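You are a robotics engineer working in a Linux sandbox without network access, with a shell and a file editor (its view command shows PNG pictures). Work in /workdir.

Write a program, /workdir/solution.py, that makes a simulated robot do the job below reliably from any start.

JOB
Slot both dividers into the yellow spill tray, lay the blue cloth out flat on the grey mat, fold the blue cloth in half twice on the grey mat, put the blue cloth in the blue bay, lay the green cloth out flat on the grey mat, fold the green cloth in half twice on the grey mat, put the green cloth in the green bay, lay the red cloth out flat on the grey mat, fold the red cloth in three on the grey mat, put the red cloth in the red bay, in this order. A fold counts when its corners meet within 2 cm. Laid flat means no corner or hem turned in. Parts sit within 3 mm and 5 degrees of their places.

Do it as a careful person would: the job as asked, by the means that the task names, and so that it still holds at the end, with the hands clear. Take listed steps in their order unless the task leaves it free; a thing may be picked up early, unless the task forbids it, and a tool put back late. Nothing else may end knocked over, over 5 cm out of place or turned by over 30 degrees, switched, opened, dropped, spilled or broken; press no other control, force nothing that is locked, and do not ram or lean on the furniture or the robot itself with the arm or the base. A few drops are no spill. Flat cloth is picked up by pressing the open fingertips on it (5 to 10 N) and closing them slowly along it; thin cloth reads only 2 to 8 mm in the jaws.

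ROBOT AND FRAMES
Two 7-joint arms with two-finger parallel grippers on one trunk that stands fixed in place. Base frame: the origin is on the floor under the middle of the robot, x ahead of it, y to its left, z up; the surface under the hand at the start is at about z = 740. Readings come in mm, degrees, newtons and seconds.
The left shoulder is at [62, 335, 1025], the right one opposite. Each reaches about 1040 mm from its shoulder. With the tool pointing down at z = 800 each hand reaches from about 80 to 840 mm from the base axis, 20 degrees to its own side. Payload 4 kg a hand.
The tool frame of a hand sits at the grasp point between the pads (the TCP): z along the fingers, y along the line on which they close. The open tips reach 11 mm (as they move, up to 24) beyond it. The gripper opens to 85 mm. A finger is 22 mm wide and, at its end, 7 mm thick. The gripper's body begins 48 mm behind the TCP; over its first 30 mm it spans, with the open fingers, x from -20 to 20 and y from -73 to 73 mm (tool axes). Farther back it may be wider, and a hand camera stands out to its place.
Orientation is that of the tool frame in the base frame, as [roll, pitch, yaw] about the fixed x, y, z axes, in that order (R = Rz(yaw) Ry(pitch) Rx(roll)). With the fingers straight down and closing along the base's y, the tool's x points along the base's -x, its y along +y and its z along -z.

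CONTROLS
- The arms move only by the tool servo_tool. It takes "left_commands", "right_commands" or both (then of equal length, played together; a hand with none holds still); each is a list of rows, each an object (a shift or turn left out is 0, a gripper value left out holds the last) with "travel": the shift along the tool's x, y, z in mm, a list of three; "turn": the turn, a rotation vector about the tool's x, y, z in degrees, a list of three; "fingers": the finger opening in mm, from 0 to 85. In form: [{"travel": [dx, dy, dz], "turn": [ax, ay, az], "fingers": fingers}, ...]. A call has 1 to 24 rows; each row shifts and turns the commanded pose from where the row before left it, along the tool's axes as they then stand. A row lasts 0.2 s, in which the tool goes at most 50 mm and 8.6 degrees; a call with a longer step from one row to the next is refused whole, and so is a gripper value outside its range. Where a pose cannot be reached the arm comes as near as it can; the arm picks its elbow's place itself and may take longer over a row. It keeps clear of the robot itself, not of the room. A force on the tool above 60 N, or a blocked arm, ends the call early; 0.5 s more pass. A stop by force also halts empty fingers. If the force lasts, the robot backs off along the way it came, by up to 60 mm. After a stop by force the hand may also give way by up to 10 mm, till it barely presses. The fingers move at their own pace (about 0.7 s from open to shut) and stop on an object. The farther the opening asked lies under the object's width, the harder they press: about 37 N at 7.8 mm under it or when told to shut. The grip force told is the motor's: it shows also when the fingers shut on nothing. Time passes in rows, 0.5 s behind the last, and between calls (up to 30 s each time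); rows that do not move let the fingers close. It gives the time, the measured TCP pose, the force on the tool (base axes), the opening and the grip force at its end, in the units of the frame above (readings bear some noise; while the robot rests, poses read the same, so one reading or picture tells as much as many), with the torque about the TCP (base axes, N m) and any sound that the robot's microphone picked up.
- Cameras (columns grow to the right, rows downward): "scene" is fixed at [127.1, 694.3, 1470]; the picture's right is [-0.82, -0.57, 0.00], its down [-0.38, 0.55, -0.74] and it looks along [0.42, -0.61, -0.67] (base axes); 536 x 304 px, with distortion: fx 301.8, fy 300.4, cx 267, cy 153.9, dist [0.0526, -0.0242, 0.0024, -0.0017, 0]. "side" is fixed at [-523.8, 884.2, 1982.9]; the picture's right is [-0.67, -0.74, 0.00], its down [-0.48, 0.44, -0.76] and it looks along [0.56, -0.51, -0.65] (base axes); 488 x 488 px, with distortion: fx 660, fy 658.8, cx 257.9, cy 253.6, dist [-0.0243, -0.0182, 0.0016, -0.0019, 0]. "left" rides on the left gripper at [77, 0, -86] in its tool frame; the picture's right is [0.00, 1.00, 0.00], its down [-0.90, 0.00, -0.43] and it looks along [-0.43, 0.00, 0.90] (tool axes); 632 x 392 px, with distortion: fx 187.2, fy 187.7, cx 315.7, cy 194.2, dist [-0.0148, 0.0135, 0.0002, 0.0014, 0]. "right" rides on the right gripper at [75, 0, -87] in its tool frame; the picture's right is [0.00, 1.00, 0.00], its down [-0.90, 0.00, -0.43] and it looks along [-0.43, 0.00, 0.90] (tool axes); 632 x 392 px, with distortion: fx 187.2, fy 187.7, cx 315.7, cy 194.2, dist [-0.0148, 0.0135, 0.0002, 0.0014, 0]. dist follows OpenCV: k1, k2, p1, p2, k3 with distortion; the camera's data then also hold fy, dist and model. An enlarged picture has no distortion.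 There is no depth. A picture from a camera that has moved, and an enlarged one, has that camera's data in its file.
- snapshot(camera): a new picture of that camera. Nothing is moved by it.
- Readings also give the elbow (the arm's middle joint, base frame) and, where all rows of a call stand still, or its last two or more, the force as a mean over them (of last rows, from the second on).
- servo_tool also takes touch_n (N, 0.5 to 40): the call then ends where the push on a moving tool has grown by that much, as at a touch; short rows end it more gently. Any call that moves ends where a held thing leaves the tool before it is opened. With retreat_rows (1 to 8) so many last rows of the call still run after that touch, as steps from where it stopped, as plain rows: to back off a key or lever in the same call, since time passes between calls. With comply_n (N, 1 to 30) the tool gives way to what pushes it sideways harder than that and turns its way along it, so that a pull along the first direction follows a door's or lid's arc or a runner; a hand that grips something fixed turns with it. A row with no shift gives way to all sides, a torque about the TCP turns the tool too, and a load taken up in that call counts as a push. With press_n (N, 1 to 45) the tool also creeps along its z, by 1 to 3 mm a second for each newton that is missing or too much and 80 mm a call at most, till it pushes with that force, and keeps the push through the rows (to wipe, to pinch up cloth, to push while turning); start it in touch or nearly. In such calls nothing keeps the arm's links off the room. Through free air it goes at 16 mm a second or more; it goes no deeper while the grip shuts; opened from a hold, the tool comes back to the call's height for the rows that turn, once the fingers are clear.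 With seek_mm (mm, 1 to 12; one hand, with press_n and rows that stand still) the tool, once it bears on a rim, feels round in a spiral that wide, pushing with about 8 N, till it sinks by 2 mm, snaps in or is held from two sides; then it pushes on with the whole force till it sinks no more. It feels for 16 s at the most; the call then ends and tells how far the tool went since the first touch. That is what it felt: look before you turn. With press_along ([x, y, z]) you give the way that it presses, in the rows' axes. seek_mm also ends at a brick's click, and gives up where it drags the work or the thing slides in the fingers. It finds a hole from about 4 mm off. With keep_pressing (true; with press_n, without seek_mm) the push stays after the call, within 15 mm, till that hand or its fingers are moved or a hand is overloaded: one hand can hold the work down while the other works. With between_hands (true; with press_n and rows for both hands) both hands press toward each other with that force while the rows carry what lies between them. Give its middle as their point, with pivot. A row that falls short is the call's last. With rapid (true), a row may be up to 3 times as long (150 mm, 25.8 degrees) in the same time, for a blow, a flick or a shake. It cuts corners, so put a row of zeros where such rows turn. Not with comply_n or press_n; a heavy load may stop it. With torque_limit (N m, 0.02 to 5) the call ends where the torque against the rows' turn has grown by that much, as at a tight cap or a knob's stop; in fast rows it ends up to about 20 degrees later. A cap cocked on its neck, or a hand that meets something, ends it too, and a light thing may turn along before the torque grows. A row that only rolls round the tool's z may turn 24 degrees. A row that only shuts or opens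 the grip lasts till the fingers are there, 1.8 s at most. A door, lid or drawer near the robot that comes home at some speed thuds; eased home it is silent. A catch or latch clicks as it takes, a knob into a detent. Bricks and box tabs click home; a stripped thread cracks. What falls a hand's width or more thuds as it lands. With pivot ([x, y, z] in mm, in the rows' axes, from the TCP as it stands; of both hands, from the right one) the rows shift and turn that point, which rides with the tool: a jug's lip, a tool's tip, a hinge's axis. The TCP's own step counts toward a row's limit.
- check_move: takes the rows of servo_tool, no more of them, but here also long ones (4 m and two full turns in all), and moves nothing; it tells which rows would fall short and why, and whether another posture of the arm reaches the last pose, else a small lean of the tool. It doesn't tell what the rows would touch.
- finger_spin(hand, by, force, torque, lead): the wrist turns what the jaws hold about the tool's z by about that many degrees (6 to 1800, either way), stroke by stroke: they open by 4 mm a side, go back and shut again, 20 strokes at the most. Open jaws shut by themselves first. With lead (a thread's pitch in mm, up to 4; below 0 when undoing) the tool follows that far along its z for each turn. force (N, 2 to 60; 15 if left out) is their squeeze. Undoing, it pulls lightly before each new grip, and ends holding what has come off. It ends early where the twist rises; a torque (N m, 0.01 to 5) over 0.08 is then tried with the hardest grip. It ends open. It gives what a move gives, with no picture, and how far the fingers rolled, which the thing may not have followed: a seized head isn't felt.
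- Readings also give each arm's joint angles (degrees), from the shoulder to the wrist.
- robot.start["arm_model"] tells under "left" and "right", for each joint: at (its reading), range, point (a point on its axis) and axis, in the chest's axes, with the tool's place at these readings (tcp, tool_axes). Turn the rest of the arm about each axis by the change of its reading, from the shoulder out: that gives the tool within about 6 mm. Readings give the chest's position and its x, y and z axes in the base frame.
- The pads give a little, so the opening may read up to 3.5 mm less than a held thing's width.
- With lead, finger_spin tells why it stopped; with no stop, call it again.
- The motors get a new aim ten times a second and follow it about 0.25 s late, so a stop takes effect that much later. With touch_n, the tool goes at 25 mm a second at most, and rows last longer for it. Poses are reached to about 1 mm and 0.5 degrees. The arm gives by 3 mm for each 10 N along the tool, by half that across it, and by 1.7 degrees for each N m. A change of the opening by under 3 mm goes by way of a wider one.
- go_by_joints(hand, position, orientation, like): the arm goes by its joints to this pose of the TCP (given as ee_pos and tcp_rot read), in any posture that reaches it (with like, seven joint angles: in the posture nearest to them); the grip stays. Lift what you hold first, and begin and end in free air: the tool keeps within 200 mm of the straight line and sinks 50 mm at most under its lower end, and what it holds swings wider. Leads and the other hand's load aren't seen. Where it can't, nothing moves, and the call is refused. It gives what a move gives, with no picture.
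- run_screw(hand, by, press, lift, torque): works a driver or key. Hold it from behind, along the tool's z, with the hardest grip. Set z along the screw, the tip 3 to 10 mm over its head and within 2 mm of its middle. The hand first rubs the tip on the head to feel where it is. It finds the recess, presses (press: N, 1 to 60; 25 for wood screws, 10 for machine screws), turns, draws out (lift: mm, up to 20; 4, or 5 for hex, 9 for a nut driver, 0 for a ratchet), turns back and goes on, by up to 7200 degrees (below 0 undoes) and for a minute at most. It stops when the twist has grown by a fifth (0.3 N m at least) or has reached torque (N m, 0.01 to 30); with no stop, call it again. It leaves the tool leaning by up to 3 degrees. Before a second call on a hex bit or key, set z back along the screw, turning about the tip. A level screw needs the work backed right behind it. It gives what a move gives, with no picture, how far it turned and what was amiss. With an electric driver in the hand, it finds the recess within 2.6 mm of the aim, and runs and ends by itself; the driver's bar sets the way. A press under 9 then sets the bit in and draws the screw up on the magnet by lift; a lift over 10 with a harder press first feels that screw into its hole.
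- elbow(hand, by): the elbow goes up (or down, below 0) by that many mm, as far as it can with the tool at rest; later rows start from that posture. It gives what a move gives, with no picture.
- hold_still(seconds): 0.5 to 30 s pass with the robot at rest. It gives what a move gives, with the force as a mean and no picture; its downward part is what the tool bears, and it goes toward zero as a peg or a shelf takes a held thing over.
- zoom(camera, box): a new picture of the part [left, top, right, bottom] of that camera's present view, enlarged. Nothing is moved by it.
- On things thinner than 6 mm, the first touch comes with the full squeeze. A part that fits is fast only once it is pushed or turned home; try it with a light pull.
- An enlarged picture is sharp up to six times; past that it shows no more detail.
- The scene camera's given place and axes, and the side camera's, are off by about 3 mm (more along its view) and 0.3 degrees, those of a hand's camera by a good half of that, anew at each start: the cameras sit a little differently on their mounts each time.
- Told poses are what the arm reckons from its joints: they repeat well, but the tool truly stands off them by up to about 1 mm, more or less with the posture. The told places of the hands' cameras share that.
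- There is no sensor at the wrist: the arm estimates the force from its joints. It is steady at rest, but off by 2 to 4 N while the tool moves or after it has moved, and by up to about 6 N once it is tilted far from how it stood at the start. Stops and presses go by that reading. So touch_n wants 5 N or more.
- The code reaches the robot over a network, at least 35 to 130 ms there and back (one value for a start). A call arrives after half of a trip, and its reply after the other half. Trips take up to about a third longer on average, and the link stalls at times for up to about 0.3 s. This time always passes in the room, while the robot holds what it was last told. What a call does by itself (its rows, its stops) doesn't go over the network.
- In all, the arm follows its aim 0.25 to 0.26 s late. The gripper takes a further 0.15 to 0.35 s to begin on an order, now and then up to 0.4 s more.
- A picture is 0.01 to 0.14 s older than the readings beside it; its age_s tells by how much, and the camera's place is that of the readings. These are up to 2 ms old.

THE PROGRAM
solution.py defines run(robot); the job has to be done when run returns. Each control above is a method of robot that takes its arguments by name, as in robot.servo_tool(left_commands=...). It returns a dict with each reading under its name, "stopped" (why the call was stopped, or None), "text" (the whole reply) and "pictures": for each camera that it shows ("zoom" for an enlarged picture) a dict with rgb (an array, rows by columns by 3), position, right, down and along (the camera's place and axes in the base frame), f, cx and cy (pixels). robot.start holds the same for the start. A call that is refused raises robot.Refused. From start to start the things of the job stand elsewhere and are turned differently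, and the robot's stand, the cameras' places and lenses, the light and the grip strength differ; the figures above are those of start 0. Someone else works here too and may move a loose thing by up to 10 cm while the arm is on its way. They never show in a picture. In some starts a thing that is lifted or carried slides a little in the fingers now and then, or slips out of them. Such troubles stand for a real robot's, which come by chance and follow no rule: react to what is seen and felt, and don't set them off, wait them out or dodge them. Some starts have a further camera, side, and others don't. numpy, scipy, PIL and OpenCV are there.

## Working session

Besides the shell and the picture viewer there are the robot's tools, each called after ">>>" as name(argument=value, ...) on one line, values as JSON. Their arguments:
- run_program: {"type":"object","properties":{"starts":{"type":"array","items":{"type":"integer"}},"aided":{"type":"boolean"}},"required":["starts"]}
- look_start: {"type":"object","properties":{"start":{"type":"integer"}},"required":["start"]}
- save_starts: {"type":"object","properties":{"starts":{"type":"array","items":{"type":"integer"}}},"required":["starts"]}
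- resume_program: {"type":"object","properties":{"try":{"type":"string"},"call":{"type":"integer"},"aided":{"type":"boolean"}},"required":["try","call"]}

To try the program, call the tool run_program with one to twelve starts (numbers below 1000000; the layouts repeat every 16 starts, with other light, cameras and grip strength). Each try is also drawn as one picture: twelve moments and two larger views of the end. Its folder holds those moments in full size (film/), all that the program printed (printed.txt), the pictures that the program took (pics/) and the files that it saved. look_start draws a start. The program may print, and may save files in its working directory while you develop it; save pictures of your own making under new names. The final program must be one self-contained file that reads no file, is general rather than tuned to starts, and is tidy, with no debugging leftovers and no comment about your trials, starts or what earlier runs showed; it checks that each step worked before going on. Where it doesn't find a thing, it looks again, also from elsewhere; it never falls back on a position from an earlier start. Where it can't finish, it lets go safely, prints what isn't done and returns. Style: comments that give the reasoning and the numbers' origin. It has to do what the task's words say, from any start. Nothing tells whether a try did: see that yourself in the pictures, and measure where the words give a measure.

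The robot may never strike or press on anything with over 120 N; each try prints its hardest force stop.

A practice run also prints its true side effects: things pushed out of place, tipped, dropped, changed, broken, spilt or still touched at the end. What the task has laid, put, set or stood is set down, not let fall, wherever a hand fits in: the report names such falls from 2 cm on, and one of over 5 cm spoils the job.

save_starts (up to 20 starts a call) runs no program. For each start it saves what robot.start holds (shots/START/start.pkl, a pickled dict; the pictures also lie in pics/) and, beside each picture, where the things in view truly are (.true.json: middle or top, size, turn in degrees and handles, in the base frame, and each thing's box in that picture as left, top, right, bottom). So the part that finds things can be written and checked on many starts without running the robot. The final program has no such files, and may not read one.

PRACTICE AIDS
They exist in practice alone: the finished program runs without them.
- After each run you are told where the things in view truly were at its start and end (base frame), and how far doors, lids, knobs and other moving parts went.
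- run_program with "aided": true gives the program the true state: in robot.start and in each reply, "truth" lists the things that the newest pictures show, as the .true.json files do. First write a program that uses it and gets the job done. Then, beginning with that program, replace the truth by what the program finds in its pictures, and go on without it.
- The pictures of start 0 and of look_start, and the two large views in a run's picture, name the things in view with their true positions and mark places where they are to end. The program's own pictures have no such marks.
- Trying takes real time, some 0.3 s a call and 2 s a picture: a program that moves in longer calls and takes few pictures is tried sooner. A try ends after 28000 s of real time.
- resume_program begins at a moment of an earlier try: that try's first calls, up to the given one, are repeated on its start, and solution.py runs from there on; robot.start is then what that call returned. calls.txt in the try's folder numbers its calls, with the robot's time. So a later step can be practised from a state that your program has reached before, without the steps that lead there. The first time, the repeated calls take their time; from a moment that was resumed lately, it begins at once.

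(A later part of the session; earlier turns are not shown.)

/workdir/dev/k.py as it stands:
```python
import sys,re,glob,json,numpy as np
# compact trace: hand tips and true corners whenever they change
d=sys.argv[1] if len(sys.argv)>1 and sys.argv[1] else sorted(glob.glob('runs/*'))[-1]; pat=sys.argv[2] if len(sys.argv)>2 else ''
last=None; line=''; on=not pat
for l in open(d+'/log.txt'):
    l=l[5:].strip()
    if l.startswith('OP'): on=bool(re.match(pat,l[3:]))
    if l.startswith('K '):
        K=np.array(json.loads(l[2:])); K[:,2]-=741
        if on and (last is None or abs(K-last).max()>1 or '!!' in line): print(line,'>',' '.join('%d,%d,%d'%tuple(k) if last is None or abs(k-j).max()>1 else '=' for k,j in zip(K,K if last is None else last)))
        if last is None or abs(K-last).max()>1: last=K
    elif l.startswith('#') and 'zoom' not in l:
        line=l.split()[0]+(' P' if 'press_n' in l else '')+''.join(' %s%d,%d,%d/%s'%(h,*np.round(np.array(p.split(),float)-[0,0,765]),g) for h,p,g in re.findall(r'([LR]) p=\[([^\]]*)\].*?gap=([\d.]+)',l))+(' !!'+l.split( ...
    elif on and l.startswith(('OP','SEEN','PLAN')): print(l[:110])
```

>>> resume_program(try="027_start1", call=61, aided=true)

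```text
start 1: the program ran to its end; ended at 197 s after 21 calls; force stops 0; side effects: none; picture: runs/028_start1/film.png
truly, at the start (base frame, mm): long divider middle [771.0, -281.0, 765.0], turned -108.0 degrees; short divider middle [729.0, -267.0, 765.0], turned -108.0 degrees; blue cloth middle [445.0, 393.0, 754.0], its own corners [[407.0, 454.0, 741.0], [381.0, 362.0, 741.0], [520.0, 265.0, 746.0], [518.0, 496.0, 741.0]], 48% lying open; grey mat top [475.0, 10.0, 741.0], turned -90.0 degrees; blue bay top [419.0, -272.0, 744.0], turned -90.0 degrees; green cloth middle [697.0, 333.0, 754.0], its own corners [[696.0, 364.0, 741.0], [770.0, 334.0, 741.0], [719.0, 409.0, 769.0], [597.0, 367.0, 741.0]], 27% lying open; green bay top [590.0, -272.0, 744.0], turned -90.0 degrees; red cloth middle [757.0, 106.0, 757.0], its own corners [[735.0, 132.0, 741.0], [772.0, -6.0, 742.0], [715.0, 162.0, 759.0], [721.0, 220.0, 741.0]], 23% lying open; red bay top [505.0, -424.0, 744.0], turned -90.0 degrees; spill tray middle [505.0, -340.0, 757.0], turned -90.0 degrees; divider stand middle [750.0, -274.0, 748.0], turned -108.0 degrees
truly, at the end (base frame, mm): long divider middle [771.0, -281.0, 765.0], turned -108.0 degrees; short divider middle [729.0, -267.0, 765.0], turned -108.0 degrees; blue cloth middle [415.0, -271.0, 750.0], its own corners [[354.0, -214.0, 748.0], [359.0, -209.0, 762.0], [355.0, -220.0, 759.0], [356.0, -207.0, 747.0]], 24% lying open; grey mat top [475.0, 10.0, 741.0], turned -90.0 degrees; blue bay top [419.0, -272.0, 744.0], turned -90.0 degrees; green cloth middle [697.0, 333.0, 754.0], its own corners [[696.0, 364.0, 741.0], [770.0, 334.0, 741.0], [719.0, 409.0, 769.0], [597.0, 367.0, 741.0]], 27% lying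 open; green bay top [590.0, -272.0, 744.0], turned -90.0 degrees; red cloth middle [757.0, 106.0, 757.0], its own corners [[735.0, 132.0, 741.0], [772.0, -6.0, 742.0], [715.0, 162.0, 759.0], [721.0, 220.0, 741.0]], 23% lying open; red bay top [505.0, -424.0, 744.0], turned -90.0 degrees; spill tray middle [505.0, -340.0, 757.0], turned -90.0 degrees
```

```bash
cd /workdir; python3 dev/k.py; d=$(ls -d runs/* | tail -1); RAW=1 python3 dev/show.py 3 460 $(ls $d/p*.pkl | tail -n +2)
```

```text
#1 L363,76,292/60.2 R420,-370,195/52.5 > 354,129,3 353,145,14 346,131,15 353,132,2
SEEN 17758 [130. 129. 137. 140.] [2. 1. 8. 7.] [[346, 11], [477, 14], [483, 143], [347, 151]]
OP iron
PLAN [('left', 0)]
#5 P L412,18,-8/82.6 > = 357,145,16 352,129,15 =
#6 L412,18,33/80.0 !! stopped in row 2 (left hand): the held thing left the tool; > = 357,146,14 = =
SEEN 17240 [127. 128. 131. 143.] [3. 5. 5. 4.] [[348, 8], [476, 8], [483, 136], [352, 151]]
OP stow
PLAN [('right', 3)]
#17 R420,-305,9/3.2 > 354,-216,7 358,-211,21 355,-221,17 356,-207,6
#18 R419,-304,8/30.1 > 354,-214,6 359,-209,21 = =
SEEN 14579 [121. 115. 127. 121.] [1. 4. 5. 4.] [[357, -329], [477, -330], [483, -215], [355, -208]]
```

View /tmp/m.png

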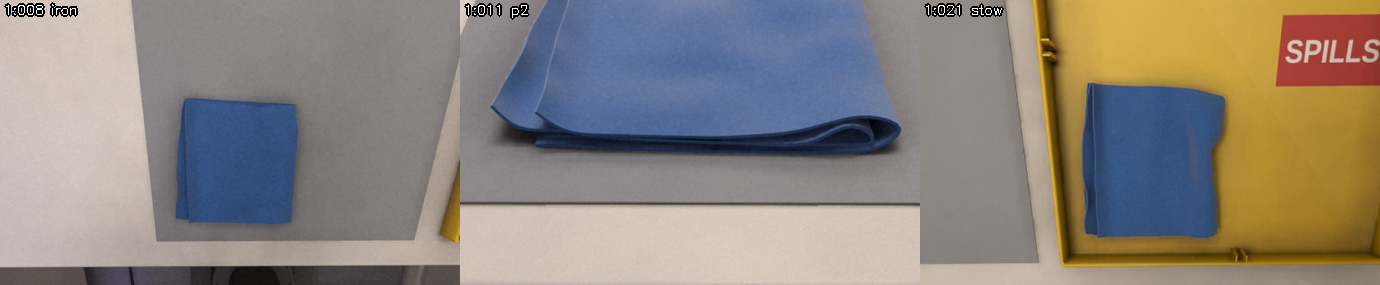

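```bash
cd /workdir && ls -la . dev && cat dev/a_core.py
```

```text
.:
total 88
drwxr-xr-x  7 agent agent  4096 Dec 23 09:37 .
drwxr-xr-x 22 root  root   4096 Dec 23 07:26 ..
drwxr-xr-x  2 agent agent  4096 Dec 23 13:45 dev
drwxr-xr-x  2 agent agent  4096 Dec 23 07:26 pics
drwxr-xr-x 62 agent agent  4096 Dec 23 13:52 runs
drwxr-xr-x 18 agent agent  4096 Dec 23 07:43 shots
-rw-r--r--  1 agent agent 54404 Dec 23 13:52 solution.py
drwxr-xr-x  3 agent agent  4096 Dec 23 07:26 start0

dev:
total 220
drwxr-xr-x 2 agent agent  4096 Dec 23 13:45 .
drwxr-xr-x 7 agent agent  4096 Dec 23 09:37 ..
-rw-r--r-- 1 agent agent 13226 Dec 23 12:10 a_core.py
-rw-r--r-- 1 agent agent   198 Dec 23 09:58 b.sh
-rw-r--r-- 1 agent agent  8089 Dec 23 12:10 b_cloth_see.py
-rw-r--r-- 1 agent agent  6529 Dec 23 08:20 base.py
-rw-r--r-- 1 agent agent 21429 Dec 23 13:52 d_cloth.py
-rw-r--r-- 1 agent agent   924 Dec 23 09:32 data.py
-rw-r--r-- 1 agent agent  1713 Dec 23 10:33 dbg.py
-rw-r--r-- 1 agent agent  2059 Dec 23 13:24 fake.py
-rw-r--r-- 1 agent agent  1081 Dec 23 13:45 k.py
-rw-r--r-- 1 agent agent  1769 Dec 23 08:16 kin.py
-rw-r--r-- 1 agent agent   234 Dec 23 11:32 l.sh
-rw-r--r-- 1 agent agent   670 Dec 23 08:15 mont.py
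-rw-r--r-- 1 agent agent 17310 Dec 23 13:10 old2_d_cloth.py
-rw-r--r-- 1 agent agent 14019 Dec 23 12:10 old_d_cloth.py
-rw-r--r-- 1 agent agent  1438 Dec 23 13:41 old_halve.py
-rw-r--r-- 1 agent agent  1288 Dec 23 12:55 ops.py
-rw-r--r-- 1 agent agent   279 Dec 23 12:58 pick.py
-rw-r--r-- 1 agent agent  1765 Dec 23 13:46 show.py
-rw-r--r-- 1 agent agent  2061 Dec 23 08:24 x1.py
-rw-r--r-- 1 agent agent   749 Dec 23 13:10 x10.py
-rw-r--r-- 1 agent agent   718 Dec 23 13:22 x11.py
-rw-r--r-- 1 agent agent   874 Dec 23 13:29 x12.py
-rw-r--r-- 1 agent agent   482 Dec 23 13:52 x13.py
-rw-r--r-- 1 agent agent  2328 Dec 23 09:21 x2.py
-rw-r--r-- 1 agent agent  2036 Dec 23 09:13 x3.py
-rw-r--r-- 1 agent agent  2062 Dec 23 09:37 x4.py
-rw-r--r-- 1 agent agent  3558 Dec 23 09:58 x5.py
-rw-r--r-- 1 agent agent   687 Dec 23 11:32 x6.py
-rw-r--r-- 1 agent agent   744 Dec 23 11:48 x7.py
-rw-r--r-- 1 agent agent  1203 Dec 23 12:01 x8.py
-rw-r--r-- 1 agent agent  1599 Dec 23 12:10 x9.py
-rw-r--r-- 1 agent agent  1700 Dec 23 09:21 xlib.py
-rw-r--r-- 1 agent agent  7765 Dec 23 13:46 xroom.py
-rw-r--r-- 1 agent agent  1285 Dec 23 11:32 xtrial.py
-rw-r--r-- 1 agent agent   154 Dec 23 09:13 zs.sh
import itertools

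import numpy as np
import cv2
from scipy import ndimage, optimize
from scipy.spatial.transform import Rotation

HANDS = ('left', 'right')
X, Y, UP = np.array([1., 0.]), np.array([0., 1.]), np.array([0., 0., 1.])
MAT = np.array([300., 330.])


class Trouble(Exception):
    """A step has failed; the text tells which."""


# ---------------------------------------------------------------- geometry

def vec(*parts):
    return np.hstack(parts).astype(float)


def unit(v):
    return np.asarray(v, float) / max(np.linalg.norm(v), 1e-9)


def norm(v):
    return float(np.linalg.norm(v))


def heading(v):
    return float(np.degrees(np.arctan2(v[1], v[0])))


def along(degrees):
    return vec(np.cos(np.radians(degrees)), np.sin(np.radians(degrees)))


def normal(v):
    return vec(-v[1], v[0])


def wrap(degrees, period=360.):
    return (degrees + period / 2) % period - period / 2


def turn_about(axis, degrees):
    return Rotation.from_rotvec(unit(axis) * np.radians(degrees)).as_matrix()


def tipped(lean, toward):
    """The turn that tips downward fingers by `lean` degrees toward the heading `toward`."""
    return turn_about(vec(-normal(along(toward)), 0), lean)


def hand_down(camera_side, lean=0., toward=0.):
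    """Fingers down, with the hand camera (the tool's x) on the side of the given heading."""
    return tipped(lean, toward) @ turn_about(UP, camera_side) @ np.diag([1., -1., -1.])


def ring(centre, radius, z):
    return np.array([vec(centre[:2] + radius * along(a), z) for a in range(0, 360, 15)])


# ---------------------------------------------------------------- cameras

def project(pic, points):
    """Pixels of base-frame points; points behind the camera land far outside the picture."""
    d = np.asarray(points, float) - pic['position']
    depth = np.maximum(d @ pic['along'], 1e-3)
    x, y = np.clip(d @ pic['right'] / depth, -3, 3), np.clip(d @ pic['down'] / depth, -3, 3)
    if pic.get('dist') is not None:
        k1, k2, p1, p2, k3 = pic['dist']
        r2 = x * x + y * y
        gain = 1 + np.minimum(r2, 4) * (k1 + np.minimum(r2, 4) * (k2 + np.minimum(r2, 4) * k3))
        x, y = (x * gain + 2 * p1 * x * y + p2 * (r2 + 2 * x * x),
                y * gain + p1 * (r2 + 2 * y * y) + 2 * p2 * x * y)
    return np.stack([pic['f'] * x + pic['cx'], pic.get('fy', pic['f']) * y + pic['cy']], -1)


def sample(pic, points, image=None):
    """The picture's values at base-frame points (a grid of them), and which of them are in view."""
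    image = pic['rgb'] if image is None else image
    uv = project(pic, points).astype(np.float32)
    seen = (uv[..., 0] >= 0) & (uv[..., 0] <= image.shape[1] - 1) & (uv[..., 1] >= 0) & (uv[..., 1] <= image.shape[0] - 1)
    return cv2.remap(image, uv[..., 0], uv[..., 1], cv2.INTER_LINEAR, borderMode=cv2.BORDER_REPLICATE), seen


class Plan:
    """A picture redrawn as a map of the level plane at height z: columns along x, rows along y."""

    def __init__(self, pic, low, high, z, cell):
        self.pic, self.low, self.z, self.cell = pic, vec(low), z, cell
        x, y = np.meshgrid(np.arange(low[0], high[0], cell), np.arange(low[1], high[1], cell))
        self.xy = np.stack([x, y], -1)
        self.rgb, self.seen = sample(pic, np.dstack([x, y, np.full_like(x, z)]))

    def to_mm(self, pixels):
        return self.low + np.asarray(pixels, float) * self.cell

    def to_px(self, points):
        return (np.asarray(points, float)[..., :2] - self.low) / self.cell


# ---------------------------------------------------------------- arms

class Chain:
    """The arm model of robot.start, to choose poses that the arm reaches with its elbow up."""

    def __init__(self, start, hand):
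        model = start['arm_model'][hand]
        chest, axes = vec(start['chest position']), np.array(start['chest axes']).T
        self.at = vec(model['at'])
        self.points = np.array(model['point']) @ axes.T + chest
        self.axes = np.array([unit(axes @ a) for a in model['axis']])
        self.tcp, self.rot = axes @ model['tcp'] + chest, axes @ np.array(model['tool_axes']).T
        self.shoulder = self.points[0][:2]

    def forward(self, joints):
        turns = Rotation.from_rotvec(self.axes * np.radians(joints - self.at)[:, None]).as_matrix()
        rot, shift, points, axes = np.eye(3), np.zeros(3), [], []
        for point, axis, turn in zip(self.points, self.axes, turns):
            points.append(rot @ point + shift)
            axes.append(rot @ axis)
            shift = shift + rot @ (point - turn @ point)
            rot = rot @ turn
        return rot @ self.tcp + shift, rot @ self.rot, np.array(points), np.array(axes)

    def solve(self, pos, rot):
        """Joint angles with the upper arm unrolled (elbow straight up), or None if out of easy reach."""
        joints = vec(0, 30, 0, 80, 0, 70, 0)
        for _ in range(50):
            at, turned, points, axes = self.forward(joints)
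            error = vec(pos - at, 200 * Rotation.from_matrix(rot @ turned.T).as_rotvec())
            if norm(error) < 0.5:
                joints = wrap(joints)
                # Some ten degrees inside the ranges, and 20 from a stretched elbow.
                easy = 20 < joints[3] < 138 and abs(joints[4]) < 150 and abs(joints[5]) < 110 and abs(joints[6]) < 155
                return joints if easy else None
            jacobian = np.vstack([np.cross(axes, at - points).T, 200 * axes.T])
            jacobian[:, 2] = 0
            step = jacobian.T @ np.linalg.solve(jacobian @ jacobian.T + 25 * np.eye(6), error)
            joints = joints + np.degrees(step * min(1, 0.4 / max(np.abs(step).max(), 1e-9)))
        return None


def body(chain, pos, rot):
    """The forearm, hand and camera at a pose, as spheres (x, y, z, radius), or None if out of easy reach."""
    joints = chain.solve(pos, rot)
    if joints is None:
        return None
    points = chain.forward(joints)[2]
    links = np.vstack([np.linspace(points[3], points[5], 6), np.linspace(points[5], points[6], 4)])
    hand = np.array([[0, 0, 5, 18], [0, 30, -40, 24], [0, -30, -40, 24], [0, 0, -90, 42], [76, 25, -100, 28], [76, -25, -100, 28]])
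    return np.vstack([np.c_[links, np.full(len(links), 50)], np.c_[pos + hand[:, :3] @ rot.T, hand[:, 3]]])


def clearance(a, b):
    return float((np.linalg.norm(a[:, None, :3] - b[:, :3], axis=2) - a[:, 3:] - b[:, 3]).min())


class Rig:
    """The robot, moved by poses in the base frame."""

    def __init__(self, robot):
        self.robot, self.reply = robot, robot.start
        self.chain = {h: Chain(robot.start, h) for h in HANDS}
        self.mount = {}
        for h in HANDS:
            pic, rot = robot.start['pictures'][h], self.rot(h)
            self.mount[h] = dict(pic, position=rot.T @ (pic['position'] - self.pos(h)),
                                 **{k: rot.T @ pic[k] for k in ('right', 'down', 'along')})

    def call(self, control, **arguments):
        reply = getattr(self.robot, control)(**arguments)
        if 'left_ee_pos' in reply:
            self.reply = reply
        return reply

    def pos(self, hand):
        return vec(self.reply[hand + '_ee_pos'])

    def rot(self, hand):
        return Rotation.from_euler('xyz', self.reply[hand + '_tcp_rot'], degrees=True).as_matrix()

    def gap(self, hand):
        return self.reply[hand + '_finger_gap']

    def force(self, hand):
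        return vec(self.reply[hand + '_contact_force'])

    def outward(self, hand, point):
        """Heading from the shoulder to the point. With the camera on that side the wrist roll is mid-range."""
        return heading(point[:2] - self.chain[hand].shoulder)

    def reaches(self, hand, pos, rot):
        return self.chain[hand].solve(pos, rot) is not None

    def reset_posture(self, hand, pos, rot):
        self.call('go_by_joints', hand=hand, position=pos.tolist(), like=self.chain[hand].solve(pos, rot).tolist(),
                  orientation=Rotation.from_matrix(rot).as_euler('xyz', degrees=True).tolist())

    def tilt_and_spin(self, hand, pos, rot):
        """An orientation as a tilt of the fingers and a spin about the vertical. The spin is counted
        round the middle of the wrist's range, so that a turn never passes the wrist's end stop."""
        axis = np.cross(-UP, rot[:, 2])
        tilt = unit(axis) * np.arctan2(norm(axis), -rot[2, 2])
        spin = heading(Rotation.from_rotvec(-tilt).apply(rot[:, 0]))
        middle = self.outward(hand, pos - 300 * rot[:, 2])
        return vec(tilt, middle + wrap(spin - middle))

    def move(self, ways, step=48., fingers=None, **options):
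        """Move one hand or both together through lists of poses (position, orientation; None keeps
        it), at most `step` mm a row. Returns why the move was stopped, or None."""
        ways = {h: w if isinstance(w, list) else [w] for h, w in ways.items()}
        states = {h: [vec(self.pos(h), self.tilt_and_spin(h, self.pos(h), self.rot(h)))] for h in ways}
        for k in range(max(len(w) for w in ways.values())):
            goals, count = {}, 1
            for h, way in ways.items():
                pos, rot = way[min(k, len(way) - 1)]
                last = states[h][-1]
                goals[h] = vec(last[:3] if pos is None else pos,
                               last[3:] if rot is None else self.tilt_and_spin(h, last[:3] if pos is None else pos, rot))
                change = goals[h] - last
                # A row may turn 8.6 degrees.
                turn = np.hypot(np.degrees(norm(change[3:6])), change[6])
                count = max(count, int(np.ceil(norm(change[:3]) / step - 1e-6)), int(np.ceil(turn / 8.)))
            for h in ways:
                states[h] += list(np.linspace(states[h][-1], goals[h], count + 1)[1:])
        rows = {}
        for h, track in states.items():
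            rots = [Rotation.from_rotvec(s[3:6]).as_matrix() @ hand_down(s[6]) for s in track]
            rows[h] = [{'travel': (r0.T @ (s1 - s0)[:3]).tolist(),
                        'turn': Rotation.from_matrix(r0.T @ r1).as_rotvec(degrees=True).tolist()}
                       for s0, s1, r0, r1 in zip(track, track[1:], rots, rots[1:])]
            opening = fingers.get(h) if isinstance(fingers, dict) else fingers
            if opening is not None:
                rows[h][0]['fingers'] = float(opening)
        return self.play(rows, **options)

    def follow(self, ways, step):
        """Like move, but after a stop the hands go on from the leg on which they stand."""
        for _ in range(3):
            hand = next(iter(ways))
            points = np.array([self.pos(hand)] + [pos for pos, _ in ways[hand]])
            if not self.move(ways, step):
                return
            detours = (np.linalg.norm(points[:-1] - self.pos(hand), axis=1) + np.linalg.norm(points[1:] - self.pos(hand), axis=1)
                       - np.linalg.norm(np.diff(points, axis=0), axis=1))
            ways = {h: way[int(detours.argmin()):] for h, way in ways.items()}

    def play(self, rows, **options):
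        for first in range(0, len(next(iter(rows.values()))), 24):
            self.call('servo_tool', **{h + '_commands': r[first:first + 24] for h, r in rows.items()}, **options)
            if self.reply['stopped']:
                return self.reply['stopped']
        return None

    def set_fingers(self, hands, *openings, **options):
        return self.play({h: [{'fingers': float(w)} for w in openings] for h in hands}, **options)

    def camera(self, hand, pos=None, rot=None):
        """The hand camera's data with the tool at the given pose, or as it stands."""
        pos, rot = (self.pos(hand), self.rot(hand)) if pos is None else (pos, rot)
        mount = self.mount[hand]
        return dict(mount, position=pos + rot @ mount['position'], **{k: rot @ mount[k] for k in ('right', 'down', 'along')})

    def snapshot(self, camera):
        return self.call('snapshot', camera=camera)['pictures'][camera]

    def close_up(self, hand, points):
        """An enlarged picture of the hand's camera that takes in the points."""
        cam = self.camera(hand)
        size = vec(cam['rgb'].shape[1::-1])
        uv = project(cam, points)
        # An enlargement is sharp up to six times.
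        half = np.minimum(np.maximum(np.ptp(uv, axis=0), size / 6), size) / 2
        middle = np.clip((uv.min(0) + uv.max(0)) / 2, half, size - half)
        box = np.round(vec(middle - half, middle + half)).astype(int).tolist()
        return self.call('zoom', camera=hand, box=box)['pictures']['zoom']

    def view_pose(self, hand, point, distance, camera_side=None):
        """A pose that shows the point clear of the fingers, as nearly from above as the reach allows."""
        out = self.outward(hand, point)
        for lean in (0, 8, 16, 24, 32, 40, 48):
            rot = hand_down(out if camera_side is None else camera_side, lean, out)
            # The part of the picture above the fingers has its middle 4 degrees off the tool's z.
            pos = point - rot @ (distance * unit([-0.07, 0, 1]) + self.mount[hand]['position'])
            if self.reaches(hand, pos, rot):
                return pos, rot
        raise Trouble('no view of a thing at %s' % np.round(point))
```

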